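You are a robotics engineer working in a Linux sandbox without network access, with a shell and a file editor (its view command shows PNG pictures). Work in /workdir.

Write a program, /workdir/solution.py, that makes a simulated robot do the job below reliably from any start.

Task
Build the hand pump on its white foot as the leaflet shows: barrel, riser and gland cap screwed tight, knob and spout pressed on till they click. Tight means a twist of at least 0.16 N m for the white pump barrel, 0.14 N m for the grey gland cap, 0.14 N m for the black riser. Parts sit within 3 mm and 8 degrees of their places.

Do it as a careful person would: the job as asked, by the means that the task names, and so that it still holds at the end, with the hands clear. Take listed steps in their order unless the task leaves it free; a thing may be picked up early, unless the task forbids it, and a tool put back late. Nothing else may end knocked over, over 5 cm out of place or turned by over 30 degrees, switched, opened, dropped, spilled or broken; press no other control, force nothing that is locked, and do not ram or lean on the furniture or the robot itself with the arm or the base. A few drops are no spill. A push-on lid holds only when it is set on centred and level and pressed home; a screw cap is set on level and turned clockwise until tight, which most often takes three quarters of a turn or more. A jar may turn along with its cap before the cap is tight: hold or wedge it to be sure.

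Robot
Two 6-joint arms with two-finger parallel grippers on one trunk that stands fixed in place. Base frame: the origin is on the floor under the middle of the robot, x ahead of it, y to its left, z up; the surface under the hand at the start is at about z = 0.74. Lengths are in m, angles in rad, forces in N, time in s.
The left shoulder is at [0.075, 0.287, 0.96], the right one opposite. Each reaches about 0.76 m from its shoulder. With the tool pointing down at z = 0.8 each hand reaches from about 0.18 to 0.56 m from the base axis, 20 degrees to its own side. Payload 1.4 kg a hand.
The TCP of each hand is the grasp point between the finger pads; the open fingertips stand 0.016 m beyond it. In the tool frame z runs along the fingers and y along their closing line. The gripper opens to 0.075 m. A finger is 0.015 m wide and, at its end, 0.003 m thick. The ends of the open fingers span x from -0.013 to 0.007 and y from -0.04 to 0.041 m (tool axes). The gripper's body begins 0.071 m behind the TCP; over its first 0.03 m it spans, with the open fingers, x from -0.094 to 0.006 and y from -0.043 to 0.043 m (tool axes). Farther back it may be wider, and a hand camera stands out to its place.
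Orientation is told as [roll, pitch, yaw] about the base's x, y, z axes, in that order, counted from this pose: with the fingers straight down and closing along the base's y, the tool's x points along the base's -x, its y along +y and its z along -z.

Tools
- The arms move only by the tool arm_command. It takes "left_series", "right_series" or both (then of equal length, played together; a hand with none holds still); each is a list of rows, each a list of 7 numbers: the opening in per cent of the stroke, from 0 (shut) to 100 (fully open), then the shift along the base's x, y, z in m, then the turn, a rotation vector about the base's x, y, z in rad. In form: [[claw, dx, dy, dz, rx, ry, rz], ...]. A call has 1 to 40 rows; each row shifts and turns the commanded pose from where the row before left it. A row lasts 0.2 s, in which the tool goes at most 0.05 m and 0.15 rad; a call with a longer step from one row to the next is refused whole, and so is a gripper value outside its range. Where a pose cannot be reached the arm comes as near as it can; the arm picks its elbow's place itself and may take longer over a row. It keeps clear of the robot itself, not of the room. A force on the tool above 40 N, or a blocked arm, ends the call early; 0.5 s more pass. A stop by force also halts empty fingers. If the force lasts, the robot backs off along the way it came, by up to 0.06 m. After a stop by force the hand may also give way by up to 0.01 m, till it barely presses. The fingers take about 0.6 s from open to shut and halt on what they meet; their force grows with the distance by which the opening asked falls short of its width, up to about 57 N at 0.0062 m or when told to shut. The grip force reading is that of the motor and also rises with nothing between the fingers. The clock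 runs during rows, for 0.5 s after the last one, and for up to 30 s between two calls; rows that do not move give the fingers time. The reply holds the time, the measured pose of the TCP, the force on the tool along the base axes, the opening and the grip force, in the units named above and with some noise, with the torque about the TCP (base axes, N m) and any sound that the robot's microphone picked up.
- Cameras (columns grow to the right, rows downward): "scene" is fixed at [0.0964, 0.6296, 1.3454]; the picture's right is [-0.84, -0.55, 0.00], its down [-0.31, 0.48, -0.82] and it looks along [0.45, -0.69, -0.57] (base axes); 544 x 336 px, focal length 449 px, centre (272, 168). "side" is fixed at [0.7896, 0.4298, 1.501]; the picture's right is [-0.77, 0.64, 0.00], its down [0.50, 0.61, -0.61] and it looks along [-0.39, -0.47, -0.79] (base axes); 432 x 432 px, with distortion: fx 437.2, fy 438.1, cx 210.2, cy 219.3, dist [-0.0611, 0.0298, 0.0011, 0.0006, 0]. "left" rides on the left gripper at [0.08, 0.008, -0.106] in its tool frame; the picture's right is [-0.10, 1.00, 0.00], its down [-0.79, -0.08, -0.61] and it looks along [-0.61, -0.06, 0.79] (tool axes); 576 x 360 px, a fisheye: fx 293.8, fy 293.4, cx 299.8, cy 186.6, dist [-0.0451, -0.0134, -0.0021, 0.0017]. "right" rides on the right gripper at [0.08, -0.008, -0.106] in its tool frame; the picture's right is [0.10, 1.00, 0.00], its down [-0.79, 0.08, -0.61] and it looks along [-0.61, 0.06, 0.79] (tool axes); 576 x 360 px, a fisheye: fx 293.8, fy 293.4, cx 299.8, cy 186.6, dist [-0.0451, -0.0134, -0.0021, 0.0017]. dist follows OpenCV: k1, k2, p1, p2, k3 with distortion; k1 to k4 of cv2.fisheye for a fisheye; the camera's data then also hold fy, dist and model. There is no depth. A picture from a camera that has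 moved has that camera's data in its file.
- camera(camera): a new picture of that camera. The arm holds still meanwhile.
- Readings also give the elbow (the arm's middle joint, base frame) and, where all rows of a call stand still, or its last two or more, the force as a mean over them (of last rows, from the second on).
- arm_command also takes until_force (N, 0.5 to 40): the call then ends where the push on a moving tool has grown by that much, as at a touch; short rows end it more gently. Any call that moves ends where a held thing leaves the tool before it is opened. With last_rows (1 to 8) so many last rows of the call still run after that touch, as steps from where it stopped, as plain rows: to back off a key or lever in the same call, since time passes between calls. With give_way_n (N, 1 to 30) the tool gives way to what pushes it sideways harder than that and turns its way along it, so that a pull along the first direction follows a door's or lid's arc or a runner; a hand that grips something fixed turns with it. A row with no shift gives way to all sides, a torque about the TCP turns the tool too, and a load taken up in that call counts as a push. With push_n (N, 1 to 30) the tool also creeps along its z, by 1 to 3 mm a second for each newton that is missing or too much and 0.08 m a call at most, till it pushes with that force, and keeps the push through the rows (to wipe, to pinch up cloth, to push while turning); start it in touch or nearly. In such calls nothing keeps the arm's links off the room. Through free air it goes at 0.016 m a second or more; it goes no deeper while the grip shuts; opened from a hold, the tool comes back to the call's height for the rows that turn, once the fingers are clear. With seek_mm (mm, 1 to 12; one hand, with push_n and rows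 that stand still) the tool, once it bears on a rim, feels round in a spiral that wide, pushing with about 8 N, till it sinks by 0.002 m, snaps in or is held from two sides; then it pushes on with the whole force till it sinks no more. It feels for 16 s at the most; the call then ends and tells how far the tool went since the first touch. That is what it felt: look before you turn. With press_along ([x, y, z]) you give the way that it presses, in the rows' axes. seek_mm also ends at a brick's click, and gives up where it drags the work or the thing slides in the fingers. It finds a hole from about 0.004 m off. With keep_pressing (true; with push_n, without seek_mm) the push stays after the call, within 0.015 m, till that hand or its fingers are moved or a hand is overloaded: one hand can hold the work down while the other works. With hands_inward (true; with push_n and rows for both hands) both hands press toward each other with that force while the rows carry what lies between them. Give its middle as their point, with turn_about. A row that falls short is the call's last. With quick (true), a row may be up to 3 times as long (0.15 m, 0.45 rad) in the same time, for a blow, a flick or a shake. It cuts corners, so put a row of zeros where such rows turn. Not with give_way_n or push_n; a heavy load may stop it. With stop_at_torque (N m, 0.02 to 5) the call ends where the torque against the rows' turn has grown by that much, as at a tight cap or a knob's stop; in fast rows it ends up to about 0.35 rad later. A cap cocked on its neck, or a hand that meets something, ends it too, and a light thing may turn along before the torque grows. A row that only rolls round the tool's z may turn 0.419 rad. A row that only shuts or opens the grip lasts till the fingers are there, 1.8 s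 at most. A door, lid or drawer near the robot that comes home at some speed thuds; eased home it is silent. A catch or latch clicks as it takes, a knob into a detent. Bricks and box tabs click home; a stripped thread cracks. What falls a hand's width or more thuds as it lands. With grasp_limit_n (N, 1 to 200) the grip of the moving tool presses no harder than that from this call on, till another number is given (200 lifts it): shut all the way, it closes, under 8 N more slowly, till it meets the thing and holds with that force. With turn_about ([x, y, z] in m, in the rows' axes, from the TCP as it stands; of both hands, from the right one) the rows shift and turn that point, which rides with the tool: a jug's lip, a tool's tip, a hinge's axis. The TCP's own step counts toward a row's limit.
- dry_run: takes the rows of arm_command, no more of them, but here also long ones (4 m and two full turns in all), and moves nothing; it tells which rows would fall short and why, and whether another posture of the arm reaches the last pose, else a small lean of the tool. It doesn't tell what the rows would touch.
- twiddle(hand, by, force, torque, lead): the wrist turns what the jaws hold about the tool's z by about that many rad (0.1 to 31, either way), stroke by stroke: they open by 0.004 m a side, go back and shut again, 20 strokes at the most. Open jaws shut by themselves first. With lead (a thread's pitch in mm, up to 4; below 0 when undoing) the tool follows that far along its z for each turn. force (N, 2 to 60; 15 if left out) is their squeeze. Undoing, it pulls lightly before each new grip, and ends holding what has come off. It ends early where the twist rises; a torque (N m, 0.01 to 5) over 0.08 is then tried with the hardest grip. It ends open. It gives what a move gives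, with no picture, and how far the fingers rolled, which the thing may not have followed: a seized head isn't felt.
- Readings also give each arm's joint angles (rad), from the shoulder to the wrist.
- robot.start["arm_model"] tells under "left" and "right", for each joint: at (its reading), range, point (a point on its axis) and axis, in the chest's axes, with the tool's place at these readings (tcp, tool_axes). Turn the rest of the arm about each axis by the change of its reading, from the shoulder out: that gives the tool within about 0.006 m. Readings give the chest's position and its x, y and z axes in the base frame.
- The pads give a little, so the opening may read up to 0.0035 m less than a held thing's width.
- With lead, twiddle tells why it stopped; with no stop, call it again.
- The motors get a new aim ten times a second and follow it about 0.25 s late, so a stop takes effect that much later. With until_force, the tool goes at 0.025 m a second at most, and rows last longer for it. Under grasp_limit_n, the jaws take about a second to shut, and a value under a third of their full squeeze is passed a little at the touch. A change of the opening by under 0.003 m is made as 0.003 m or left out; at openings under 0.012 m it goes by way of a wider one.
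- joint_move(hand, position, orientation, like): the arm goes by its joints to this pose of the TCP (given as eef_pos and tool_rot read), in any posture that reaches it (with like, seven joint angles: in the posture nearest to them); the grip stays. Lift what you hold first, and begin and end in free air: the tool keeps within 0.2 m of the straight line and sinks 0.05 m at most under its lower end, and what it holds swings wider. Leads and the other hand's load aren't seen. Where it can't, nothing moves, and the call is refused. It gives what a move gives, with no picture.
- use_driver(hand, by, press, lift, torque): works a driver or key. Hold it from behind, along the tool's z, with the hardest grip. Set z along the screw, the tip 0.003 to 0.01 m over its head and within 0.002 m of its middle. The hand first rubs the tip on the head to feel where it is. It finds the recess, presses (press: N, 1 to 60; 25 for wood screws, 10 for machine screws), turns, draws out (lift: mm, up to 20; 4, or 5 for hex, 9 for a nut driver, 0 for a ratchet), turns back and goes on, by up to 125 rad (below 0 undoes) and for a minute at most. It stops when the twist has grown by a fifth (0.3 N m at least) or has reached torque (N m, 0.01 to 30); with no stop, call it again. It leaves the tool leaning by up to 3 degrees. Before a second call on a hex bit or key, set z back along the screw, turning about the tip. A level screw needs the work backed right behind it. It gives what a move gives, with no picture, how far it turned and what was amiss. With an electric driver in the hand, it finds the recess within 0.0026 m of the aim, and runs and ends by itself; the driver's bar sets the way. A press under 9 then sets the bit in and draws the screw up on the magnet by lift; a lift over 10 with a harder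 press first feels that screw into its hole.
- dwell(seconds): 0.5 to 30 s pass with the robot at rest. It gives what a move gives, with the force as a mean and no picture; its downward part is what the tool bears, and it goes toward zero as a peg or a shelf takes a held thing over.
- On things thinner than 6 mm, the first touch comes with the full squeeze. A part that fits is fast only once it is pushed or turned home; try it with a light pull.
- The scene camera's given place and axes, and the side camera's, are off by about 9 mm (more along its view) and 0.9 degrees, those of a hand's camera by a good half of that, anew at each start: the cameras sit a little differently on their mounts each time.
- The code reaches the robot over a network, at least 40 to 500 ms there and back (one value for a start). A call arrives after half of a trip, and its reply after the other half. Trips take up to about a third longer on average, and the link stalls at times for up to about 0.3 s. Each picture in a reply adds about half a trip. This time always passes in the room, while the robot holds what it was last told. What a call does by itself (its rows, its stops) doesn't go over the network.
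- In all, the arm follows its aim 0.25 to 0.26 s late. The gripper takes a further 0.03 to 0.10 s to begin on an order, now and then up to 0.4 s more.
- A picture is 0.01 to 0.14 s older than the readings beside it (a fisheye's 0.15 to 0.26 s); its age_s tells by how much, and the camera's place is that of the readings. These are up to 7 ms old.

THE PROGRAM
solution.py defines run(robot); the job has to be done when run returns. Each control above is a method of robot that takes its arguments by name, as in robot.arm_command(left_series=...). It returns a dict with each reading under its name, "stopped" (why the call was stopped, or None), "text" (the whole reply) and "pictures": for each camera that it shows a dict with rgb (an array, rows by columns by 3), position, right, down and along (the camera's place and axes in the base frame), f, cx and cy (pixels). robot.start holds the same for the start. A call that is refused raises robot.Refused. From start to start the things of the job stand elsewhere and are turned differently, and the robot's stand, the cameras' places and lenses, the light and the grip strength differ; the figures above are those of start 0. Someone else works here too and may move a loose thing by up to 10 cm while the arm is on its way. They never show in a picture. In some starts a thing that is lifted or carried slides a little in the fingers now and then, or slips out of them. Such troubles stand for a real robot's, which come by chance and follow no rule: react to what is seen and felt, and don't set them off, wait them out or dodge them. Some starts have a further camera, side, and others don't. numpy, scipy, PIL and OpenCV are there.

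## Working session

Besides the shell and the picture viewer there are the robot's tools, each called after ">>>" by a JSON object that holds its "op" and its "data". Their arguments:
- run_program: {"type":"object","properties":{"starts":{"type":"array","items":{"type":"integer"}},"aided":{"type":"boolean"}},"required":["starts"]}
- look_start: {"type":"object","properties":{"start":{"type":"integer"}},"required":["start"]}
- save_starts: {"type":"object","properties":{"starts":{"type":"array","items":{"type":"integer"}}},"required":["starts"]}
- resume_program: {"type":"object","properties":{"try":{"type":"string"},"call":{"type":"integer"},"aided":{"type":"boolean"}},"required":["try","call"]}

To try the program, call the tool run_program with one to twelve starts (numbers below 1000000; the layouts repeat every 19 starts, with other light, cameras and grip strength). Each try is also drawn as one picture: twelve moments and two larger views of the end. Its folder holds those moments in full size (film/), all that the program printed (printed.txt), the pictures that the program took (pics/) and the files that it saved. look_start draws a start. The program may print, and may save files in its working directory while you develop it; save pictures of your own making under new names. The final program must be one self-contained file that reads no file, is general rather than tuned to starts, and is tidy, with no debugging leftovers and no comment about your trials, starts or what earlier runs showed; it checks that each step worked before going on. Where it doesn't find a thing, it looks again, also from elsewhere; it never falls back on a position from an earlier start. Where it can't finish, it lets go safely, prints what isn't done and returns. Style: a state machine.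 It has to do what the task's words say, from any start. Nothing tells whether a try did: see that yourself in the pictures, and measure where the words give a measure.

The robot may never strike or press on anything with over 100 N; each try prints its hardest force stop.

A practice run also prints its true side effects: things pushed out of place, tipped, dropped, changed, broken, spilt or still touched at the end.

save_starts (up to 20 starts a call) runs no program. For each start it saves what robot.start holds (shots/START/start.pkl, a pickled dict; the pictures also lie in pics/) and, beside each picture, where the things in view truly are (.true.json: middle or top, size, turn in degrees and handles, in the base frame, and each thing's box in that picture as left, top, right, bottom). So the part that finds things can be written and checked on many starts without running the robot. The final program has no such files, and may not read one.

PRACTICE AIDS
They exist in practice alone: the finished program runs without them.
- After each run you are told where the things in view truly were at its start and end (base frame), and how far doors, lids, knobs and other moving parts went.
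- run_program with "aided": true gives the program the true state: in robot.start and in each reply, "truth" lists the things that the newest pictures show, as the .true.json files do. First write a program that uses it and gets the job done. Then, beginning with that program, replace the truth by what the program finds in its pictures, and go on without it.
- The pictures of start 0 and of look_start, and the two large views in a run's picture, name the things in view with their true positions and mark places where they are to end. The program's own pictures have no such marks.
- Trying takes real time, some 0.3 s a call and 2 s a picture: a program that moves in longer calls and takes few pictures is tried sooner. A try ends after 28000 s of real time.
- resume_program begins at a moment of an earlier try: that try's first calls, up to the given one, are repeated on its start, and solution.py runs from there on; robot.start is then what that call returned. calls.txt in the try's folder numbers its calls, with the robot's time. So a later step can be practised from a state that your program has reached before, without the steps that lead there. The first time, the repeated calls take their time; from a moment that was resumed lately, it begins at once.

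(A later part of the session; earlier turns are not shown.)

```bash
cd /workdir && cat dev/hook.py dev/exp2.py dev/util.py; cat solution.py; echo ------; cat runs/014_start0/solution.py; cat src/40_arm.py
```

```text
# logging hooks for practice runs
from util import *
import lib,builtins,traceback,functools
LOG=open("log.txt","w");T0=time.process_time();REC=[];NC=[0]
def log(*a): builtins.print('[%d]'%NC[0],*[np.array2string(x,precision=2,suppress_small=True,max_line_width=200) if isinstance(x,np.ndarray) else ('%.3g'%x if isinstance(x,float) else x) for x in a],file=LOG,flush=True)
def mm(d): return np.r_[d[:3]*1e3,d[3:]/DEG].round(1)
def after(cls,name):
    def deco(f):
        old=getattr(cls,name)
        @functools.wraps(old)
        def new(self,*a,**k):
            r=old(self,*a,**k);f(self,r,*a,**k);return r
        setattr(cls,name,new)
    return deco
class Counting:
    def __init__(s,r): s.r=r;s.start=r.start;s.Refused=r.Refused
    def __getattr__(s,n):
        f=getattr(s.r,n)
        def g(*a,**k):
            NC[0]+=1;r=f(*a,**k)
            if r.get('stopped') or 'out of reach' in r['text']: log('  STOP',r['text'][:200].replace('\n',' | '))
            for l in r['text'].split('\n'):
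                if any(w in l for w in ('sound','click','thud','crack','heard')): log('  SOUND',l[:160])
            return r
        return g
@after(Bench,'look')
def _(s,v,arm):
    REC.append(pack(v,arm,n=NC[0],ok=v.sighted,doubt=v.doubt,hold=s.hold and (s.hold.part.name,s.hold.pose)))
@after(Bench,'survey')
def _(s,r):
    log('foot',s.foot[:2,3],*['%s %.2f'%(p.name.split()[-1],x.merit) for p,x in s.loose.items()])
@after(Arm,'straight')
def _(s,r,tool,*a,**k):
    if 'start' not in k: log('  straight',mm(difference(s.tool,tool)))
@after(Arm,'settle')
def _(s,r,tool,*a,**k): log('  settle',mm(difference(s.tool,tool)))
@after(Arm,'grip')
def _(s,r,f): log('  grip',f,s.width*1e3,s.reply[s.hand+'_finger_force'])
_sh=Bench.sight_hold
def sh(s,v):
    p=s.hold.pose;r=_sh(s,v);m=frame(place=s.hold.part.shape.middle);log('  hold',float(r),mm(difference(s.hold.pose@m,p@m)),'foot',v.sighted);REC[-1]['hold']=(s.hold.part.name,s.hold.pose);return r
Bench.sight_hold=sh
def legs(j):
    o='';g=j.grasps
    for l in j.legs or []:
        T=g.tools[l.kind,0];tau=np.arctan2(T[0,2],-T[2,2])/DEG if g.part.round else np.arccos(-T[2,2])/DEG
        o+=' |%s t%d z%d ->%s'%(l.hand[0],round(tau),(T@[0,0,.016,1])[2]*1e3,'seat' if l.goal.seat else '%d(%.2f,%.2f)'%(np.arccos(np.clip(l.goal.pose[2,2],-1,1))/DEG,*l.goal.pose[:2,3]))
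    return o
def drive(j,state,stop=lambda j,s:False):
    try:
        while state and not stop(j,state):
            log(state.__name__.upper(),j.todo and j.part.name,legs(j) if state.__name__ in('approach','set_in','set_down') else '')
            try: state=state()
            except (Trouble,j.robot.Refused) as t: log('TROUBLE',t);j.troubles.append(str(t));state=j.recover
    except Exception: log(traceback.format_exc());state=None
    return state
def save(j):
    pickle.dump((j.bench.foot,REC,{p.name:x for p,x in j.bench.built.items()}),open('log.pkl','wb'));log('cpu',time.process_time()-T0)
def checkpoint(j,name):
    r=j.robot;j.robot=None
    for a in j.bench.arms.values():a.robot=None
    j.bench.views=j.bench.views[-6:]
    pickle.dump((j,NC[0]),open(name+'.ck','wb'));j.robot=r;log('CHECKPOINT',name,NC[0])
    for a in j.bench.arms.values():a.robot=r
def restore(robot,f):
    import io
    j,NC[0]=pickle.load(open(f,'rb'));j.robot=robot;byname={p.name:p for p in PARTS};b=j.bench
    for a in b.arms.values():a.robot=robot
    j.todo=[byname[p.name] for p in j.todo];b.loose={byname[p.name]:x for p,x in b.loose.items()};b.built={byname[p.name]:x for p,x in b.built.items()}
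    if b.hold:b.hold.part=byname[b.hold.part.name]
    if j.grasps:j.grasps.part=byname[j.grasps.part.name]
    return j
LAGS=[]
_ll=Lag.learn
def ll(s,q,ways,lead): LAGS.append((s.hand,NC[0],q,ways,lead,CUR and CUR[0].bench.hold and CUR[0].bench.hold.part.name));_ll(s,q,ways,lead)
Lag.learn=ll;CUR=[]
_dr=drive
def drive(j,*a,**k): CUR[:]=[j];return _dr(j,*a,**k)
_sv=save
def save(j): _sv(j);pickle.dump(LAGS,open('lags.pkl','wb'))
from hook import *
def felt(arm):
    t=STIFFNESS*(arm.aim-arm.q-arm.lag.lead(arm.q,arm.ways));J=jacobian(arm.hand,arm.q)
    return np.linalg.solve(J.T,t)
def down(self,depth=6*MM):
    bench,hold,leg=self.bench,self.bench.hold,self.legs[0];arm,part=hold.arm,hold.part
    tool,way=leg.goal.grasp(leg.hand,leg.kind)
    pose=tool@inverse(self.grasps.tools[leg.kind,0]);pose[:3,3]=apply(bench.foot,part.seat)
    hover=shifted(pose,UP*(part.entry+9*MM))
    bench.travel(arm,arm.model.joints(shifted(hover,UP*.011)@inverse(hold.pose))[0])
    view=self.check_hold()
    for i in range(2):
        fix=arm.tool@arm.model.mount@inverse(view.pose)
        arm.settle(fix@hover@inverse(hold.pose),-UP,point=hold.pose[:3,3])
        view=self.check_hold()
        seen=view.pose@inverse(arm.model.mount)@hold.pose
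        log('  miss',mm(difference(seen,hover)))
        if norm((seen-hover)[:2,3])<1*MM:break
    t0=arm.tool;n=int((part.entry+12*MM+depth)/.004)
    prev=t0;W=inverse(bench.foot)@seen@inverse(t0@hold.pose)
    for k in range(1,n+1):
        t=shifted(t0,-UP*.004*k);arm.straight(t,start=prev,step=2*MM,free=False);prev=t
        e=W@arm.tool@hold.pose
        log('   down',(e[:3,3]-part.seat*[1,1,0])*1e3,'lag',(arm.tool-t)[2,3]*1e3,np.array(arm.reply[arm.hand+'_force']))
        if (arm.tool-t)[2,3]>.006:break
    return W,way
def span(bench,arm,tool,centre,width,part):
    A=np.arange(-180,181,5)*DEG;T=np.array([turned_about(tool,centre,rot_z(a)) for a in A]);q,m=arm.model.joints(T)
    r,ab=bench.room(arm,T,q,width,bench.bodies(without=part));ok=(m>.06)&(r>.004)&(ab>.004)
    lo=hi=36
    while lo>0 and ok[lo-1]:lo-=1
    while hi<72 and ok[hi+1]:hi+=1
    return A[lo],A[hi]
def turn(arm,tool,centre,a,b,**k):
    n=int(abs(a-b)/.07)+1
    return arm.glide([turned_about(tool,centre,rot_z(x)) for x in np.linspace(a,b,n+1)[1:]],**k)
def state(arm,tool,centre,tag):
    d=arm.tool@inverse(tool);w=felt(arm);p=arm.tool[:3,3]
    F=np.array(arm.reply[arm.hand+'_force']);Tq=np.array(arm.reply[arm.hand+'_torque'])
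    log('   ',tag,'ang %.0f'%(np.arctan2(d[1,0],d[0,0])/DEG),'axis',(apply(d,centre)-centre)*1e3,'F',w[:3],'Tz %.2f'%(w[5]+np.cross(p-centre,w[:3])[2]),'read %.2f'%(Tq[2]+np.cross(p-centre,F)[2]))
import sys;sys.path.insert(0,'/workdir')
from lib import *
import pickle,time,glob,os
np.set_printoptions(precision=4,suppress=True,linewidth=170)
def pack(v,a=None,**k):
    d=dict(rgb=v.rgb,usable=v.usable,pose=v.pose,focal=v.focal,centre=v.centre,lens=v.lens,**k)
    if a: d.update(hand=a.hand,q=a.q,tr=a.trailing,mount=a.model.mount,width=a.width,tool=a.tool)
    return d
def unpack(d):
    v=View(dict(rgb=d['rgb'],f=d['focal'][0],fy=d['focal'][1],cx=d['centre'][0],cy=d['centre'][1],model='fisheye',dist=d['lens'],right=[1,0,0],down=[0,1,0],along=[0,0,1],position=[0,0,0]))
    v.pose=d['pose'];v.usable=d['usable'];v.d=d;return v
def draw(v,bodies,s=2,at=None,R=70,blockers=(),pts=()):
    im=cv2.resize((255*(v.rgb[...,::-1]/255.)**.75).astype(np.uint8),None,fx=s,fy=s,interpolation=cv2.INTER_CUBIC)
    L=[apply(b.pose,v.outline(b,blockers)[0]) for b in bodies]+list(pts)
    for P,c in zip(L,[(0,0,255),(0,255,255),(255,0,255),(0,255,0),(255,255,0)]*9):
        for u in (v.project(P)+.5)*s-.5: cv2.circle(im,(int(u[0]*16),int(u[1]*16)),13,c,-1,cv2.LINE_AA,4)
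    if at is not None:
        u=np.rint(v.project(np.array(at))*s).astype(int);r=int(R*s);u=np.clip(u,0,[im.shape[1],im.shape[0]]);im=cv2.copyMakeBorder(im,r,r,r,r,0)[u[1]:u[1]+2*r,u[0]:u[0]+2*r]
    return im[::-1,::-1].copy()
def sheet(ims,cols,f='/workdir/v/a.png'):
    H=max(i.shape[0] for i in ims);W=max(i.shape[1] for i in ims)
    ims=[cv2.copyMakeBorder(i,0,H-i.shape[0],0,W-i.shape[1],0) for i in ims]
    while len(ims)%cols: ims.append(ims[0]*0)
    cv2.imwrite(f,np.vstack([np.hstack(ims[i:i+cols]) for i in range(0,len(ims),cols)]))
class FakeArm:
    def __init__(s,h): s.hand=h;s.model=ArmModel(h)
    def load(s,d):
        s.q=d['q'];s.trailing=d['tr'];s.model.mount=d['mount'];v=unpack(d);v.pose=s.model.tool(s.q,s.trailing)@s.model.mount;return v
import sys;sys.path.insert(0,'/workdir/dev')
from exp2 import *
def set_in(self):
    bench,part,arm=self.bench,self.part,self.bench.hold.arm
    W,way=down(self,0)
    self.let_go(self.grasps.openings[0],way)
    bench.built[part]=seat_pose(bench,part);self.todo.pop(0)
    return self.next_part
Job.set_in=set_in
def run(robot):
    j=Job(Counting(robot))
    s=drive(j,j.survey,lambda j,s:s.__name__=='set_in' and j.part is BARREL)
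    if s: checkpoint(j,'barrel')
    save(j)
------
import sys;sys.path.insert(0,'/workdir/dev')
from exp2 import *
def run(robot):
    j=restore(Counting(robot),'/workdir/runs/013_start0/barrel.ck');b=j.bench
    try:
        hold=b.hold;arm=hold.arm
        W,way=down(j)
        j.check_hold()
        tool=arm.tool;c=apply(tool@hold.pose,UP*.04);lo,hi=span(b,arm,tool,c,.058,BARREL);log('span',lo/DEG,hi/DEG)
        a=0;hi=min(hi,lo+90*DEG);push=np.array([0,0,-5,0,0,0.])
        for s in range(5):
            for x in np.linspace(a,lo,4)[1:]:
                turn(arm,tool,c,a,x,wrench=push);a=x;state(arm,tool,c,'turn')
            turn(arm,tool,c,a,a,free=False)
            arm.open(.058);b.hold=None
            turn(arm,tool,c,a,hi);a=hi
            v=b.look(arm);f=fit_pose(BARREL.shape,[v],frame(place=apply(b.foot,BARREL.seat)+UP*.005),spread([.001,.001,.004],2*DEG),(10,8,6,4,3,2,2),b.bodies())
            log('  seat',float(f.support),(inverse(b.foot)@f.pose)[:3,3]*1e3,f.pose[:3,2])
            arm.grip(15)
    except Exception: log(traceback.format_exc())
    save(j)
# ---------------------------------------------------------------------------- the arms' build

JOINT_LOW = np.array([-2.583, -1.536, 0.035, -1.536, 0.035, -2.059])
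JOINT_HIGH = np.array([3.019, 2.059, 3.054, 1.536, 3.107, 2.059])
UPPER_ARM, FOREARM, WRIST_LINK = 0.264, np.hypot(0.245, 0.06), 0.074
FOREARM_CRANK = np.arctan2(0.06, 0.245)
WRIST_TO_TCP = np.array([0.044, 0.0, 0.1663])
WRIST_TO_TOOL = rot_y(np.pi / 2)
STIFFNESS = np.array([80, 80, 80, 10, 10, 10])


def arm_base(hand):
    return np.array([0.06, 0.3 * SIDE[hand], 0.96])


def arm_chain(hand, q):
    """For joint angles q: the tool's pose, and a point and the axis of each joint."""
    side = SIDE[hand]
    swing = rot_z(-side * q[..., 0])
    out, across = swing[..., 0], swing[..., 1]
    pitches = q[..., 1], q[..., 1] + q[..., 2] - FOREARM_CRANK, q[..., 1] + q[..., 2] + q[..., 3]
    points = [arm_base(hand) + 0 * out, arm_base(hand) + 0.02 * out]
    for length, pitch in zip((UPPER_ARM, FOREARM, WRIST_LINK), pitches):
        points.append(points[-1] + length * (np.sin(pitch)[..., None] * out + np.cos(pitch)[..., None] * UP))
    wrist = swing @ rot_y(pitches[2] - np.pi / 2) @ rot_z(side * (q[..., 4] - np.pi / 2))
    turn = wrist @ rot_x(-side * q[..., 5]) @ WRIST_TO_TOOL
    axes = [0 * out - side * UP, across, across, across, side * wrist[..., 2], -side * wrist[..., 0]]
    return (frame(turn, points[-1] + turn @ WRIST_TO_TCP),
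            np.stack(points + points[-1:], axis=-2), np.stack(axes, axis=-2))


def solve_joints(hand, tool):
    """The joint angles for tool poses, and how far they stay from the joints' limits and from a
    stretched elbow; that margin is below zero where a pose is out of reach."""
    side = SIDE[hand]
    wrist = tool[..., :3, 3] - tool[..., :3, :3] @ WRIST_TO_TCP - arm_base(hand)
    swing = np.arctan2(wrist[..., 1], wrist[..., 0])
    turn = rot_z(-swing) @ tool[..., :3, :3] @ WRIST_TO_TOOL.T
    yaw = np.arcsin(np.clip(turn[..., 1, 0], -1, 1))
    pitch = np.pi + wrap(np.arctan2(-turn[..., 2, 0], turn[..., 0, 0]) - np.pi / 2)
    roll = np.arctan2(-turn[..., 1, 2], turn[..., 1, 1])
    out = np.hypot(wrist[..., 0], wrist[..., 1]) - 0.02 - WRIST_LINK * np.sin(pitch)
    high = wrist[..., 2] - WRIST_LINK * np.cos(pitch)
    cosine = (out ** 2 + high ** 2 - UPPER_ARM ** 2 - FOREARM ** 2) / (2 * UPPER_ARM * FOREARM)
    bend = np.arccos(np.clip(cosine, -1, 1))
    lean = np.arctan2(out, high) - np.arctan2(FOREARM * np.sin(bend), UPPER_ARM + FOREARM * np.cos(bend))
    q = np.stack([-side * swing, lean, bend + FOREARM_CRANK, pitch - lean - bend - FOREARM_CRANK,
                  np.pi / 2 + side * yaw, -side * roll], axis=-1)
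    margin = np.minimum(q - JOINT_LOW, JOINT_HIGH - q).min(axis=-1)
    return q, np.minimum(margin, 1.5 * (0.985 - cosine))


def jacobian(hand, q):
    tool, points, axes = arm_chain(hand, q)
    return np.hstack([np.cross(axes, tool[:3, 3] - points), axes]).T


def gravity_torques(hand, q):
    tool, points, axes = arm_chain(hand, q)
    masses = ((1.5, (points[..., 1, :] + points[..., 2, :]) / 2, 2),
              (1.0, (points[..., 2, :] + points[..., 3, :]) / 2, 3),
              (0.45, points[..., 3, :], 3), (0.4, points[..., 4, :], 4),
              (0.7, tool[..., :3, :] @ [-0.044, 0, -0.1, 1], 6))
    torques = np.zeros(np.shape(q))
    for mass, centre, bearers in masses:
        moments = np.cross(centre[..., None, :] - points, -9.81 * mass * UP)
        torques[..., :bearers] += np.sum(moments * axes, axis=-1)[..., :bearers]
    return torques
```

```bash
cd /workdir && cat src/25_models.py src/30_vision.py src/50_foot.py
```

```text
class Foot:
    """The foot on its board. The origin is under the board's middle, x runs toward the hose and
    y toward the big boss."""
    middle, bound = np.array([0, 0, 20 * MM]), 118 * MM

    def __init__(self, board=(54.9, 100, 18, 6), plate=(30.7, 48, -48, 29.1), screws=(42.9, 88.1, 20, -8.1, 3.6),
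                 big=(39.9, 13, 17, 43.4), small=(-45.2, 3.9, 10.7, 43.6)):
        self.board, self.plate, self.screws = (np.array(x) * MM for x in (board, plate, screws))
        self.bosses = [Body(Lathe([(bore, plate[3]), (outer, plate[3]), (outer, top), (bore, top)], (2, 3)),
                            frame(place=(0, y * MM, 0))) for y, bore, outer, top in (big, small)]
        slab = box((-board[0], board[0]), (-board[1], board[1]), (0, board[2]))
        oval = np.vstack([circle(16) * plate[0] + [0, y, z] for y in plate[1:3] for z in (board[2], plate[3])])
        self.lumps = [*slab.lumps, oval * MM] + [apply(boss.pose, boss.shape.lumps[0]) for boss in self.bosses]

    def distance(self, points):
        x, y, z = np.moveaxis(points, -1, 0)
        half_x, half_y, board_top, _ = self.board
        radius, front, back, plate_top = self.plate
        board = np.maximum(np.maximum(abs(x) - half_x, abs(y) - half_y), z - board_top)
        plate = np.maximum(np.hypot(x, y - np.clip(y, back, front)) - radius, z - plate_top)
        return np.min([board, plate] + [boss.distance(points) for boss in self.bosses], axis=0)

    def edges(self, eye, spacing):
        half_x, half_y, board_top, corner = self.board
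        radius, front, back, plate_top = self.plate
        wide = 1.8 * spacing
        pieces = []
        for s in (1, -1):
            for z in (0, board_top):
                pieces += [line_edge((s * half_x, corner - half_y, z), (s * half_x, half_y - corner, z), wide),
                           line_edge((corner - half_x, s * half_y, z), (half_x - corner, s * half_y, z), wide)]
            for z in (board_top, plate_top):
                pieces += [line_edge((s * radius, back, z), (s * radius, front, z), wide),
                           ring_edge((0, front if s > 0 else back, z), radius, wide,
                                     np.pi * (s < 0), np.pi * (1 + (s < 0)))]
            x, y, plate_x, plate_y, head = self.screws
            for centre in ((s * x, y, board_top), (s * x, -y, board_top), (s * plate_x, plate_y, plate_top)):
                pieces.append(ring_edge(centre, head, spacing))
        for boss in self.bosses:
            points, tangents = boss.shape.edges(eye - boss.pose[:3, 3], spacing)
            upper = points[:, 2] > plate_top + MM
            pieces.append((apply(boss.pose, points[upper]), tangents[upper]))
        return join_edges(pieces)


# One finger in mm, in the tool's frame, with y counted from the finger's inner face.
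TIP_BACK, TIP_FRONT, TIP_OUTER = (-6.6, -0.3, 16.4), (6.3, -0.2, 16.2), (7.2, 1.8, 15.5)
KNEE, HEEL, ROOT = (7.8, 6.4, -12.4), (-64.6, 2.6, -49.7), (8.1, 20.5, -47.0)
FINGER = (Convex([TIP_BACK, TIP_FRONT, TIP_OUTER, KNEE, (-6.6, 1.8, 15.5), (7.5, 0.8, -12.4),
                  (-32, 0.8, -12.4), (-32, 5, -12.4)]),
          Convex([KNEE, HEEL, ROOT, (7.5, 0.8, -12.4), (-32, 0.8, -12.4), (-32, 5, -12.4), (8, 3, -47),
                  (-64.6, 18, -49.7)]),
          Convex([(x, y, z) for x, z in ((-58, -40), (-96, -51), (-96, -66), (8, -66), (8, -47)) for y in (3, 23)]))
PALM = box((-96, 8), (-44, 44), (-90, -62))
MOTOR = box((-78, -10), (-34, 34), (-200, -90))
CAMERA_CASE = Convex([(x, y, z) for x, z in ((91, -97), (69, -114), (107, -119), (86, -135)) for y in (-22, 22)])
CAMERA_BAR = box((-10, 75), (-16, 16), (-128, -116))
GRIPPER_BODY = (PALM, MOTOR, CAMERA_CASE, CAMERA_BAR)


def finger_poses(width):
    return [frame(np.diag([1, s, 1]), (0, s * width / 2, 0)) for s in (1, -1)]


def gripper_skin():
    """Points on the shut gripper, the way each moves as it opens, and how much each stands for."""
    pieces = []
    for side in (1, -1):
        for piece, spacing, girth in zip(FINGER, (6.5 * MM, 17 * MM, 27 * MM), (0, 3 * MM, 6 * MM)):
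            pieces += [(*point * [1, side, 1], side / 2, girth) for point in piece.surface(spacing)]
    for piece in GRIPPER_BODY:
        pieces += [(*point, 0, 8 * MM) for point in piece.surface(30 * MM)]
    pieces = np.array(pieces)
    return pieces[:, :3], pieces[:, 3:4] * [0, 1, 0], pieces[:, 4]


def gripper_points(tools, widths):
    return apply(tools, SKIN + SKIN_OPENS * np.asarray(widths)[..., None, None])


def gripper_bodies(tool, width):
    return ([Body(piece, tool @ pose) for pose in finger_poses(width) for piece in FINGER]
            + [Body(piece, tool) for piece in GRIPPER_BODY])


class FingerOutline:
    """The edges of both open fingers that their own camera sees."""
    middle, bound = np.zeros(3), 0.0

    def __init__(self, width):
        pieces = []
        for a, b, first, last in ((TIP_BACK, HEEL, 0.04, 0.6), (TIP_OUTER, KNEE, 0.08, 0.9), (KNEE, ROOT, 0.08, 0.9),
                                  (TIP_FRONT, TIP_BACK, 0.25, 0.85), (TIP_FRONT, TIP_OUTER, 0, 1)):
            a, b = np.array(a) * MM, np.array(b) * MM
            points, tangents = line_edge(a + first * (b - a), a + last * (b - a), 2.2 * MM)
            pieces += [(apply(pose, points), tangents @ pose[:3, :3]) for pose in finger_poses(width)]
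        self.points, self.tangents = join_edges(pieces)

    def distance(self, points):
        return np.ones(points.shape[:-1])

    def edges(self, eye, spacing):
        return self.points, self.tangents


FOOT = Foot()
SKIN, SKIN_OPENS, SKIN_GIRTH = gripper_skin()
LINK_GIRTH = 42 * MM
# ---------------------------------------------------------------------------- pictures

def sample(image, pixels, method=cv2.INTER_LINEAR):
    return cv2.remap(image, pixels[..., 0].astype(np.float32), pixels[..., 1].astype(np.float32),
                     method, borderMode=cv2.BORDER_REPLICATE)


class View:
    """A picture with its lens, the pose of its camera, and its colour gradients. Blockers are
    bodies that were in the way only at that moment."""

    def __init__(self, picture):
        self.rgb = np.asarray(picture["rgb"], np.uint8)
        self.focal = np.array([picture["f"], picture.get("fy", picture["f"])])
        self.centre = np.array([picture["cx"], picture["cy"]])
        self.fisheye = picture.get("model") == "fisheye"
        self.lens = list(picture.get("dist", [0] * 5))
        u, _, v = np.linalg.svd(np.array([picture[k] for k in ("right", "down", "along")]).T)
        self.pose = frame(u @ v, picture["position"])
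        image = self.rgb.astype(np.float32)
        image *= 110 / max(np.percentile(image[:150].mean(axis=2), 60), 30)
        grey = image.mean(axis=2, keepdims=True)
        image = cv2.GaussianBlur(grey + 1.5 * (image - grey), (0, 0), 0.6)
        self.slope_x = cv2.Sobel(image, -1, 1, 0, scale=1 / 8)
        self.slope_y = cv2.Sobel(image, -1, 0, 1, scale=1 / 8)
        rows, cols = np.indices(image.shape[:2])
        self.usable = np.pad(np.ones(np.subtract(rows.shape, 6), bool), 3)
        if self.fisheye:
            self.usable &= np.hypot(cols - self.centre[0], rows - self.centre[1]) < 0.97 * self.focal[0]
        self.doubt = np.diag(np.repeat([MM, 0.25 * DEG], 3) ** 2)
        self.blockers, self.classes, self.sighted = [], {}, False
        self.strokes = None

    @property
    def eye(self):
        return self.pose[:3, 3]

    def doubt_at(self, point):
        """The covariance that the doubt about the camera's pose gives to a thing at this point."""
        lever = np.eye(6)
        lever[:3, 3:] = np.cross(point - self.eye, np.eye(3))
        return lever @ self.doubt @ lever.T

    def project(self, points):
        local = (points - self.eye) @ self.pose[:3, :3]
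        off_axis = np.hypot(local[..., 0], local[..., 1]) + 1e-12
        k = self.lens
        if self.fisheye:
            angle = np.minimum(np.arctan2(off_axis, local[..., 2]), 1.4)
            a2 = angle * angle
            radius = angle * (1 + a2 * (k[0] + a2 * (k[1] + a2 * (k[2] + a2 * k[3]))))
        else:
            radius = np.minimum(off_axis / np.maximum(local[..., 2], 1e-6), 1.2)
            radius = radius * (1 + radius ** 2 * (k[0] + radius ** 2 * k[1]))
        return local[..., :2] * (radius / off_axis)[..., None] * self.focal + self.centre

    def index(self, pixels):
        """The row and column at which to look up these pixels."""
        height, width = self.usable.shape
        return (np.clip(pixels[..., 1] + 0.5, 0, height - 1).astype(int),
                np.clip(pixels[..., 0] + 0.5, 0, width - 1).astype(int))

    def shows(self, points, blockers=()):
        """Which points lie in the picture with none of the blockers in front."""
        shown = self.usable[self.index(self.project(points))]
        for body in [*blockers, *self.blockers]:
            if shown.any():
                shown[shown] = ~body.hides(points[shown], self.eye, 0.5 * MM)
        return shown

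    def silhouette(self, bodies, grow):
        """The pixels that the bodies cover, and those up to so many pixels away."""
        mask = np.zeros(self.usable.shape, np.uint8)
        for body in bodies:
            for lump in body.shape.lumps:
                placed = apply(body.pose, lump)
                placed = placed[unit(placed - self.eye) @ self.pose[:3, 2] > 0.2]
                if len(placed):
                    cv2.fillConvexPoly(mask, cv2.convexHull(np.rint(self.project(placed)).astype(np.int32)), 1)
        return cv2.dilate(mask, np.ones((2 * grow + 1,) * 2, np.uint8)) > 0

    def outline(self, body, blockers=(), pixels_apart=3.0):
        """The edges of a body that show in this picture, in the body's frame."""
        eye = apply(inverse(body.pose), self.eye)
        points, tangents = body.shape.edges(eye, pixels_apart * norm(eye - body.shape.middle) / self.focal[0])
        placed = apply(body.pose, points)
        shown = self.shows(placed, blockers)
        shown[shown] = ~body.hides(placed[shown], self.eye, -0.3 * MM)
        return points[shown], tangents[shown]

    def normals(self, points, tangents):
        pixels = self.project(points)
        along = unit(1e4 * (self.project(points + 1e-4 * tangents) - pixels))
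        return pixels, along[..., ::-1] * [1, -1]

    def find_edges(self, pixels, normals, reach):
        """Along each normal: the offsets at which the picture has an edge, and how clear each is."""
        offsets = np.arange(-reach - 0.5, reach + 0.6, 0.5)
        grid = pixels[:, None] + offsets[:, None] * normals[:, None]
        gx, gy = (sample(slope, grid, cv2.INTER_CUBIC) for slope in (self.slope_x, self.slope_y))
        nx, ny = normals[:, None, None, 0], normals[:, None, None, 1]
        across, along = norm(gx * nx + gy * ny), norm(gx * ny - gy * nx)
        a, b, c = across[:, :-2], across[:, 1:-1], across[:, 2:]
        peak = (b > a) & (b >= c)
        offsets = offsets[1:-1] + 0.25 * peak * (a - c) / np.minimum(a - 2 * b + c, -1e-6)
        clear = (peak * np.maximum(b - 1.5 * along[:, 1:-1], 0)) ** 2
        return offsets, clear / (clear + 36) * (0.3 + 0.7 * b / (across.max(axis=1, keepdims=True) + 1e-6))

    def edge_strength(self, pixels, normals):
        """A quick, blurred measure of whether the picture has such edges, for wide searches."""
        if self.strokes is None:
            layers = []
            for nx, ny, _ in circle(8, 0, np.pi):
                clear = np.maximum(norm(self.slope_x * nx + self.slope_y * ny)
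                                   - 1.5 * norm(self.slope_x * ny - self.slope_y * nx), 0)
                layers.append(cv2.GaussianBlur((clear / (clear + 8)).astype(np.float32), (0, 0), 1.3))
            self.strokes = np.array(layers, np.float16) * self.usable
        layer = np.floor(np.arctan2(normals[..., 1], normals[..., 0]) / np.pi * 8).astype(int) % 8
        return self.strokes[(layer, *self.index(pixels))].astype(np.float32)


@dataclass
class Fit:
    """A fitted pose. Support is the share of the outline that the pictures bear out, count the
    length of that outline in samples, and information the weight that they give to each nudge."""
    pose: np.ndarray
    support: float = 0.0
    count: int = 0
    information: np.ndarray = None


def spread(shift, turn, axes=np.eye(3)):
    """The information matrix of a pose that may be off by so much along and about the axes."""
    matrix = np.zeros((6, 6))
    matrix[:3, :3] = axes / np.square(shift) @ axes.T
    matrix[3:, 3:] = axes / np.square(turn) @ axes.T
    return matrix


def fit_pose(shape, views, pose, prior, reaches=(5, 3, 2, 2), blockers=(), expected=None, pivot=None):
    """Moves a shape till its outline lies on the edges in the views.

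    The prior tells how firmly it is held to the expected pose, for turns about the pivot; the
    reaches tell how many pixels to search in each round."""
    expected = pose if expected is None else expected
    lever = frame(place=shape.middle if pivot is None else apply(inverse(expected), pivot))
    result = Fit(pose)
    for reach in reaches:
        found = []
        for view in views:
            points, tangents = view.outline(Body(shape, pose), blockers)
            if len(points):
                pixels, normals = view.normals(apply(pose, points), tangents @ pose[:3, :3].T)
                found.append((view, points, pixels, normals, *view.find_edges(pixels, normals, reach)))
        if sum(len(item[1]) for item in found) < 8:
            return Fit(pose)
        for _ in range(3):
            rows, misses, weights = [], [], []
            for view, points, pixels, normals, offsets, clarity in found:
                placed = apply(pose, points)
                seen = view.project(placed + 1e-5 * np.eye(4, 3)[:, None])
                slope = 1e5 * np.sum((seen[:3] - seen[3]) * normals, axis=2).T
                miss = offsets - np.sum((seen[3] - pixels) * normals, axis=1)[:, None]
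                belief = clarity * np.exp(-0.5 * (2.5 * miss / reach) ** 2)
                total = belief.sum(axis=1)
                rows.append(np.hstack([slope, np.cross(placed - (pose @ lever)[:3, 3], slope)]))
                misses.append(np.sum(belief * miss, axis=1) / (total + 1e-9))
                weights.append(total / (total + 0.15))
            rows, misses, weights = (np.concatenate(x) for x in (rows, misses, weights))
            weighted = rows.T * weights / (reach / 2) ** 2
            step = np.linalg.solve(weighted @ rows + prior,
                                   weighted @ misses - prior @ difference(pose @ lever, expected @ lever))
            pose = nudged(pose @ lever, step) @ inverse(lever)
        result = Fit(pose, weights.mean(), len(weights), weighted @ rows)
    return result


def outline_scores(shape, views, pose, others, blockers=()):
    """How well the outline at the pose would match the views if moved to each of the other poses."""
    total, count = np.zeros(len(others)), 0
    for view in views:
        points, tangents = view.outline(Body(shape, pose), blockers, pixels_apart=4.0)
        if len(points):
            _, normals = view.normals(apply(pose, points), tangents @ pose[:3, :3].T)
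            total += view.edge_strength(view.project(apply(others, points)), normals).sum(axis=1)
            count += len(points)
    return total / max(count, 1)
# ---------------------------------------------------------------------------- finding the foot

def ramp(value, low, high):
    return np.clip((value - low) / (high - low), 0, 1)


def log_colours(view):
    return np.log(cv2.GaussianBlur(view.rgb.astype(np.float32), (0, 0), 0.7) + 4)


def guess_foot(view):
    """Rough poses of the foot: where the picture, laid out flat, has a white oval on a wooden board."""
    cell = 4 * MM
    x, y = np.meshgrid(np.arange(0.1, 0.95, cell), np.arange(-0.6, 0.6, cell), indexing="ij")
    pixels = view.project(np.stack([x, y, 0 * x + TABLE_Z + 22 * MM], axis=-1))
    seen = (view.usable[view.index(pixels)] & (norm(np.stack([x, y], -1) - view.eye[:2]) < 0.5)).astype(np.float32)
    red, green, blue = np.moveaxis(log_colours(view)[view.index(pixels)], -1, 0)
    light = green - np.percentile(green[seen > 0], 30)
    wood = ramp(red - blue, 0.2, 0.38) * ramp(light, -0.3, 0)
    white = ramp(light, 0.15, 0.4) * (1 - wood)
    u, v = np.mgrid[-34:35, -34:35] * cell
    found = []
    for yaw in np.arange(-90, 90, 10) * DEG:
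        across, along = u * np.cos(yaw) + v * np.sin(yaw), v * np.cos(yaw) - u * np.sin(yaw)
        oval = np.hypot(across, along - np.clip(along, -48 * MM, 48 * MM))
        rim = np.maximum(abs(across) - 55 * MM, abs(along) - 100 * MM)
        score = np.ones_like(seen)
        for area, feature in ((oval < 27 * MM, white), ((oval > 36 * MM) & (rim < -2 * MM), wood),
                              ((rim > 8 * MM) & (rim < 24 * MM), 1 - np.maximum(wood, white))):
            kernel = (area / area.sum()).astype(np.float32)
            score *= (cv2.filter2D((feature * seen).astype(np.float32), -1, kernel)
                      / np.maximum(cv2.filter2D(seen, -1, kernel), 0.8))
        best = np.unravel_index(score.argmax(), score.shape)
        found.append((score[best], yaw, x[best], y[best]))
    score, yaw, x, y = max(found)
    return [frame(rot_z(yaw + flip), (x, y, TABLE_Z)) for flip in (0, np.pi)] if score > 0.25 else []


def hose_blueness(view, foot):
    pixels = view.project(apply(foot, line((34 * MM, 40 * MM, 28 * MM), (52 * MM, 40 * MM, 28 * MM), 6)))
    window = pixels[:, None] + np.mgrid[-3:4, -3:4].reshape(2, -1).T
    red, _, blue = np.moveaxis(log_colours(view)[view.index(window)], -1, 0)
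    return ramp((blue - red).max(axis=1), 0.3, 0.8).mean()


def search_foot(view):
    """The foot's pose by this picture alone, or None where it doesn't show well."""
    fits = [fit_pose(FOOT, [view], pose, spread(0.03, 5 * DEG), (10, 8, 6, 4, 3, 2, 2)) for pose in guess_foot(view)]
    if fits:
        merits = [fit.support + 0.1 * hose_blueness(view, fit.pose) for fit in fits]
        best = fits[int(np.argmax(merits))]
        if best.support > 0.6 and best.count > 100 and abs(merits[0] - merits[1]) > 0.03:
            return best.pose
    return None


def sight_foot(arm, view, foot, blockers):
    """Teaches the arm's model from the foot in a picture, and places the picture by it.
    Returns whether the foot was seen well enough."""
    if view.shows(apply(foot, circle(12) * [0.04, 0.08, 0] + FOOT.middle)).sum() < 3 or norm(foot[:3, 3] - view.eye) > 0.55:
        return False
    doubt = np.sqrt(np.trace(view.doubt_at(foot[:3, 3])[:3, :3])) / norm(foot[:3, 3] - view.eye) * view.focal[0]
    start = foot
    if not arm.model.sights:
        start = search_foot(view)
        if start is None:
            return False
    elif doubt > 3:
        turns = np.arange(-1, 1.01, 1 / min(doubt, 16)) * min(2.2 * doubt, 40) / view.focal[0]
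        rolls = (0, -0.025, 0.025) if doubt > 8 else (0,)
        turns = rot(np.array([(a, b, c) for a in turns for b in turns for c in rolls]) @ view.pose[:3, :3].T)
        others = frame(turns, view.eye - turns @ view.eye) @ foot
        start = others[outline_scores(FOOT, [view], foot, others, blockers).argmax()]
    reaches = (7, 5, 3, 2, 2) if doubt > 3 else (4, 3, 2, 2)
    fit = fit_pose(FOOT, [view], start, np.linalg.inv(9 * view.doubt), reaches, blockers, foot, view.eye)
    if fit.support < 0.55 or fit.count < 50:
        return False
    seen = foot @ inverse(fit.pose) @ view.pose
    noise = 4 * np.linalg.inv(fit.information + spread(0.05, 10 * DEG))
    arm.model.learn(arm.q, arm.trailing, seen, noise)
    camera, covariance = arm.model.expect(arm.q, arm.trailing)
    gain = covariance @ np.linalg.inv(covariance + noise)
    view.pose = nudged(camera, gain @ difference(seen, camera))
    view.doubt = gain @ noise + ArmModel.SCATTER
    return True
```

```bash
cd /workdir && cat src/55_colours.py src/60_finding.py; grep -n "def \|^class " src/20_shapes.py; tail -40 runs/015_start0/log.txt
```

```text
# ---------------------------------------------------------------------------- colours and free space

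class Palette:
    """Sorts one camera's pixels into colour classes, judged against the white foot and the table."""

    def __init__(self):
        self.whites, self.tables = [], []

    def learn(self, view, foot, blockers):
        colours = log_colours(view)
        plate = np.vstack([line((x, -25 * MM, 29 * MM), (x, 15 * MM, 29 * MM), 12) for x in (-0.012, 0, 0.012)])
        around = np.vstack([circle(80) * [0.08 + k, 0.125 + k, 0] for k in np.arange(0, 0.08, 0.01)])
        for points, found in ((plate, self.whites), (around, self.tables)):
            placed = apply(foot, points)
            shown = view.shows(placed, blockers)
            if shown.mean() > 0.4:
                red, green, blue = colours[view.index(view.project(placed[shown]))].T
                tints = np.stack([red - green, blue - green], axis=1)[green < np.log(245)]
                if len(tints) > 10:
                    near = norm(tints[:, None] - tints[::3]) < 0.04
                    found.append(tints[near[:, near.sum(axis=0).argmax()]].mean(axis=0))

    def sort(self, view):
        """Gives the view a map for each class, from 0 to 1."""
        table = np.median(self.tables, axis=0)
        white = np.median(self.whites, axis=0) if self.whites else table + [0.13, -0.04]
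        gap = max(white[0] - table[0], 0.08)
        red, green, blue = np.moveaxis(log_colours(view) - np.float32([white[0], 0, white[1]]), -1, 0)
        redder, bluer = red - green + white[0] - table[0], blue - green + white[1] - table[1]
        tinted = (redder < 0.42 * gap) & (redder > -0.16) & (abs(bluer) < 0.11) & view.usable
        weights = tinted / (ndimage.uniform_filter(tinted.astype(np.float32), 5) + 1e-6) < 1.05
        typical = np.median(green[tinted & weights]) if (tinted & weights).sum() > 500 else np.median(green)
        light = green - typical
        bare = tinted & (light > -0.85) & (light < 0.6)
        bare = cv2.morphologyEx(cv2.medianBlur(bare.astype(np.uint8), 3), cv2.MORPH_OPEN, np.ones((4, 4), np.uint8))
        plain = (1 - bare) * ramp(np.hypot(red - green, blue - green), 0.26, 0.16)
        lit = ramp(np.maximum(np.maximum(red, green), blue) - typical, -1.1, -0.7)
        classes = dict(table=bare, green=lit * ramp(green - np.maximum(red + 0.2, blue), 0.1, 0.22),
                       red=lit * ramp(red - np.maximum(green, blue), 0.4, 0.6),
                       blue=lit * ramp(blue - np.maximum(red, green - 0.35), 0.45, 0.6),
                       yellow=lit * ramp(np.minimum(red + 0.2, green) - blue, 0.7, 1.0) * ramp(red - green, 0.3, 0.2),
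                       white=plain * ramp(light, 0.0, 0.3), black=ramp(light, -0.45, -0.8) * (1 - bare),
                       grey=plain * ramp(light, -1.0, -0.6) * ramp(light, 0.75, 0.5), metal=plain * ramp(light, -1.3, -0.7))
        view.classes = {name: (255 * share * view.usable).astype(np.uint8) for name, share in classes.items()}


class Ground:
    """The heights of all that stands about and is no known body, in a grid laid out by the foot.
    Space is free where a camera has seen the bare table through it."""
    CELL, LAYER, TOP = 3 * MM, 6 * MM, 0.24
    CORNER, SIZE = np.array([-0.39, -0.57, 0.0]), (240, 350)
    LEVELS = np.array([0, 6, 12, 18, 24, 30, 42, 54, 72, 96, 120, 150, 192]) * MM

    def __init__(self, foot):
        self.corner = foot @ frame(place=self.CORNER)
        self.cells = apply(self.corner, np.moveaxis(np.indices((*self.SIZE, 1))[..., 0], 0, -1) * self.CELL)
        self.free = np.full(self.SIZE, self.TOP)
        self.suspect, self.covered = np.zeros(self.SIZE, bool), np.zeros(self.SIZE, bool)
        self.heights = self.inside = self.field = None

    def index(self, points):
        spots = np.rint(apply(inverse(self.corner), points)[..., :2] / self.CELL).astype(int)
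        return np.clip(spots[..., 0], 0, self.SIZE[0] - 1), np.clip(spots[..., 1], 0, self.SIZE[1] - 1)

    def carve(self, view):
        bare = (cv2.erode(view.classes["table"], np.ones((3, 3), np.uint8)) > 0) & ~view.silhouette(view.blockers, 4)
        for level in self.LEVELS:
            left = (self.free > level) & (norm(self.cells - view.eye) < 0.48)
            self.free[left] = np.where(bare[view.index(view.project(self.cells[left] + UP * level))], level, self.free[left])

    def explain(self, view, bodies):
        """Notes where the known bodies hide the table, and where something else does."""
        spots, near = view.index(view.project(self.cells)), norm(self.cells - view.eye) < 0.48
        known, usable = view.silhouette(bodies, 4)[spots], (view.usable & ~view.silhouette(view.blockers, 4))[spots]
        self.covered |= near & usable & known
        self.suspect |= near & usable & ~known & (view.classes["table"][spots] == 0)

    def on_table(self):
        """The cells short of the table's front edge and its left end, and those that lie in the
        open air next to these."""
        table = ndimage.binary_opening(self.free == 0, np.ones((5, 5)))
        rows, cols = np.indices(self.SIZE)
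        behind = rows - np.percentile(table.argmax(axis=0)[table.any(axis=0)], 25)
        within = cols[:, ::-1] - np.percentile(table[:, ::-1].argmax(axis=1)[table.any(axis=1)], 25)
        return np.minimum(behind, within) > 7, (behind < 6) | ((within < 4) & (within > -16))

    def update(self):
        """Works out the heights, and the distance to them from each point above the table."""
        inside, air = self.on_table()
        solid = ndimage.binary_opening((self.free > 0) & (self.suspect | ~self.covered) & ~air, np.ones((5, 5)))
        self.heights = np.where(solid, ndimage.median_filter(self.free, 3), 0)
        self.inside = inside & ~solid
        layers = np.arange(0, self.TOP + self.LAYER, self.LAYER)
        self.field = ndimage.distance_transform_edt(layers >= self.heights[..., None] + MM * (self.heights[..., None] > 0),
                                                    sampling=(self.CELL, self.CELL, self.LAYER)).astype(np.float32)

    def distance(self, points):
        layer = np.clip((points[..., 2] - TABLE_Z) / self.LAYER + 0.5, 0, self.field.shape[2] - 1).astype(int)
        return self.field[(*self.index(points), layer)] + np.maximum(points[..., 2] - TABLE_Z - self.TOP, 0)
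# ---------------------------------------------------------------------------- finding the parts

@dataclass
class Sighting:
    """Where a part is, how firmly that is known, and how well the pictures bore it out."""
    pose: np.ndarray
    information: np.ndarray
    merit: float = 0.0
    count: int = 0


def resting(shift, turn):
    """The information about a thing that rests on the table, but may be shifted and turned on it."""
    return spread([shift, shift, 0.3 * MM], [0.4 * DEG, 0.4 * DEG, turn])


def colour_share(part, view, pose, blockers):
    """How much of the part's face has its colours in this view."""
    points, normals = apply(pose, part.skin), part.skin_normals @ pose[:3, :3].T
    points = points[np.sum(normals * unit(view.eye - points), axis=1) > 0.4]
    points = points[::len(points) // 60 + 1]
    spots = view.index(view.project(points[view.shows(points, blockers)]))
    return np.max([view.classes[name][spots] for name in part.colours], axis=0).mean() / 255 if len(spots[0]) else 0.0


def measure(part, views, pose, information, blockers, reaches=(4, 3, 2, 2)):
    """Fits a part in each view by itself, since each camera is a little off, and merges the fits."""
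    lever = frame(place=part.shape.middle)
    total, pull, merits, counts = information.copy(), np.zeros(6), [0.0], [0]
    for view in views:
        doubt = view.doubt_at(apply(pose, part.shape.middle))
        prior = np.linalg.inv(np.linalg.inv(information) + doubt)
        fit = fit_pose(part.shape, [view], pose, prior, reaches, blockers)
        if fit.count >= 12:
            merits.append(fit.support * min(1.0, 0.15 + 1.2 * colour_share(part, view, fit.pose, blockers)))
            counts.append(fit.count)
            if fit.support > 0.4:
                softened = np.linalg.inv(2 * np.eye(6) + fit.information @ doubt)
                total += softened @ fit.information
                pull += softened @ (fit.information + prior) @ difference(fit.pose @ lever, pose @ lever)
    pose = nudged(pose @ lever, np.linalg.solve(total, pull)) @ inverse(lever)
    return Sighting(pose, total, np.dot(merits, counts) / max(sum(counts), 1), sum(counts))


def best_views(views, pose, part, blockers, most):
    """The views that show the most of a part at this pose."""
    points = apply(pose, part.skin[::len(part.skin) // 20])
    worth = np.array([view.shows(points, blockers).mean() ** 2 / norm(points.mean(axis=0) - view.eye) for view in views])
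    return [views[i] for i in np.argsort(-worth)[:most] if worth[i] > max(0.35 * worth.max(), 0.3)]


def colour_matches(part, rest, views, hidden, cells, cluttered):
    """Places where a level cut through the resting part meets its colours, with their scores."""
    step = Ground.CELL
    reach = int((part.shape.bound + 20 * MM) / step)
    window = cells[:2 * reach + 1, :2 * reach + 1] - cells[reach, reach]

    def cut(yaw, z):
        inside = (Body(part.shape, frame(rot_z(yaw)) @ rest).distance(window + UP * z) < MM).astype(np.uint8)
        if part.round and inside.any():
            cv2.fillConvexPoly(inside, cv2.convexHull(np.argwhere(inside.T)), 1)
        return inside > 0

    heights = TABLE_Z + np.arange(5, 45, 2) * MM
    height = np.average(heights, weights=np.array([cut(0, z).mean() for z in heights]) ** 10)
    share, seen = np.zeros(cells.shape[:2], np.float32), np.zeros(cells.shape[:2], np.float32)
    for view, mask in zip(views, hidden):
        points = cells * [1, 1, 0] + UP * height
        spots = view.index(view.project(points))
        weight = (view.usable & ~mask)[spots] * ramp(norm(points - view.eye), 0.6, 0.3)
        share += weight * view.classes[part.colours[0]][spots] / 255
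        seen += weight
    share /= seen + 0.1
    on_end = part.round and abs(rest[2, 2]) > 0.99
    yaws = np.arange(0, 360, 360 if on_end else 12) * DEG
    scores = []
    for yaw in yaws:
        inside = cut(yaw, height)
        away = ndimage.distance_transform_edt(~inside) * step
        near, around = (away > 4 * MM) & (away < 11 * MM), (away > 10 * MM) & (away < 20 * MM)
        scores.append(cv2.filter2D(share, -1, inside / inside.sum() - 0.8 * near / near.sum())
                      - 0.6 * cv2.filter2D(cluttered, -1, around / around.sum()))
    best, turns = np.max(scores, axis=0), yaws[np.argmax(scores, axis=0)]
    peaks = np.argwhere((best == ndimage.maximum_filter(best, 9)) & (best > 0.1))
    return sorted(((best[i, j], frame(rot_z(turns[i, j]), cells[i, j] * [1, 1, 0]) @ rest) for i, j in peaks),
                  key=lambda match: -match[0])[:4]


def align(part, views, pose, bodies):
    """Slides and turns a resting part till its outline matches best, and measures it there."""
    good = best_views(views, pose, part, bodies, 5)
    if not good or min(body.distance(apply(pose, part.skin[::5])).min() for body in bodies) < -10 * MM:
        return Sighting(pose, None)
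    middle = apply(pose, part.shape.middle)
    yaws = (0,) if part.round and abs(pose[2, 2]) > 0.99 else np.arange(-16, 17, 4) * DEG
    shifts = np.mgrid[-9:10:1.5, -9:10:1.5, 0:1].reshape(3, -1).T * MM
    others = np.vstack([shifted(turned_about(pose, middle, rot_z(yaw)), shifts) for yaw in yaws])
    pose = others[outline_scores(part.shape, good, pose, others, bodies).argmax()]
    return measure(part, good, pose, resting(2 * MM, 3 * DEG), bodies)


def search_part(part, views, ground, bodies, near=None):
    """Sightings of a part that rests on the table, anywhere or near a point; the best come first."""
    window = np.s_[:, :]
    if near is not None:
        window = tuple(slice(max(spot - 55, 0), spot + 56) for spot in ground.index(near))
    cells = ground.cells[window]
    cluttered = ((ground.free > 0) & ~ground.on_table()[1])[window]
    for body in bodies:
        cluttered &= body.distance(cells + UP * 10 * MM) > 5 * MM
    hidden = [view.silhouette(bodies + view.blockers, 2) for view in views]
    matches = [match for rest in part.rests
               for match in colour_matches(part, rest, views, hidden, cells, cluttered.astype(np.float32))]
    poses = [pose for score, pose in matches if score > 0.5 * max(score for score, _ in matches)]
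    poses += [turned_about(pose, apply(pose, part.shape.middle), rot_z(np.pi)) for pose in poses
              if part.round and abs(pose[2, 2]) < 0.99]
    return sorted((align(part, views, pose, bodies) for pose in poses), key=lambda sighting: -sighting.merit)
6:def join_edges(pieces):
10:def ring_edge(centre, radius, spacing, start=0.0, end=2 * np.pi):
15:def line_edge(a, b, spacing):
20:class Lathe:
25:    def __init__(self, profile, creases=()):
36:    def distance(self, points):
49:    def edges(self, eye, spacing):
69:    def resting_turns(self):
80:    def skin(self, spacing):
91:class Spout:
94:    def __init__(self, stem, tube, bend, sweep, tail):
109:    def distance(self, points):
115:    def resting_turns(self):
118:    def tube_ring(self, index, count):
122:    def edges(self, eye, spacing):
133:    def skin(self, spacing):
142:class Convex:
145:    def __init__(self, corners):
152:    def distance(self, points):
155:    def surface(self, spacing):
167:def box(xs, ys, zs):
172:class Body:
177:    def distance(self, points):
180:    def hides(self, points, eye, slack):
[115]   straight [ 1.   1.3  0.7  0.1 -0.  -0. ]
[115] NEXT_PART yellow outlet valve 
[115] LOCATE yellow outlet valve 
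[115] PLAN yellow outlet valve 
[115] APPROACH yellow outlet valve  |r t40 z17 ->seat
[117] PICK yellow outlet valve 
[119]   straight [ 1.3  1.7  2.5 -0.  -0.1 -0.3]
[121]   straight [ 0.9  0.1  1.1  0.2 -0.   0.1]
[122]   grip 28 14.4 28
[123]   straight [ 1.8  0.7  1.2  0.2 -0.4  0. ]
[124]   hold 0.75 [-0.4  0.1  0.1  0.1 -0.4 -0. ] foot True
[124] CARRY yellow outlet valve 
[124] SET_IN yellow outlet valve  |r t36 z18 ->seat
[126]   hold 0.69 [-0.1 -0.   0.2  0.1 -0.1 -0.1] foot True
[128]   settle [ 0.3 -0.8  0.4  0.1 -0.1 -0.1]
[129]   hold 0.791 [ 0.2 -0.  -0.4  0.1 -0.8 -0.1] foot True
[129]   miss [ 0.8 -1.   0.8  0.4 -1.  -0.2]
[131]   settle [-0.1 -0.8  0.8 -0.  -0.1 -0.4]
[132]   hold 0.776 [ 0.1  0.   0.1  0.   0.2 -0. ] foot True
[132]   miss [ 0.  -1.2  0.6 -0.2  0.2 -0.3]
[133]    down [ 0.5  -0.89 49.59] lag 0.413 [0.2 0.  0.5]
[134]    down [ 0.58 -0.13 46.1 ] lag 0.922 [0.5 0.2 1.9]
[135]    down [ 0.91  0.   41.31] lag 0.132 [ 0.3 -0.4  0.7]
[136]    down [ 0.33 -0.36 36.73] lag -0.446 [0.1 0.1 1.4]
[137]    down [ 0.77 -0.03 33.54] lag 0.359 [ 0.5 -0.4  0.3]
[138]    down [ 1.02  0.03 30.35] lag 1.16 [-0.5 -1.   2.2]
[140]   straight [ 3.  -0.3 -0.1  0.  -0.   0.1]
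[140] NEXT_PART white barrel 
[140] LOCATE white barrel 
[140] PLAN white barrel 
[140] APPROACH white barrel  |l t-40 z39 ->seat
[143] PICK white barrel 
[145]   straight [ 1.  -4.1  1.2 -0.1 -0.5 -0.2]
[147]   straight [ 0.7 -1.2  1.4 -0.3 -0.4 -0.3]
[148]   grip 28 42.5 26.8
[149]   straight [ 0.5  1.5 -2.9  0.1  0.4  0.2]
[150]   hold 0.582 [-0.3 -0.5  0.2  0.1 -1.   0.2] foot False
[150] CARRY white barrel 
[150] CHECKPOINT barrel 150
[150] cpu 42.1
```

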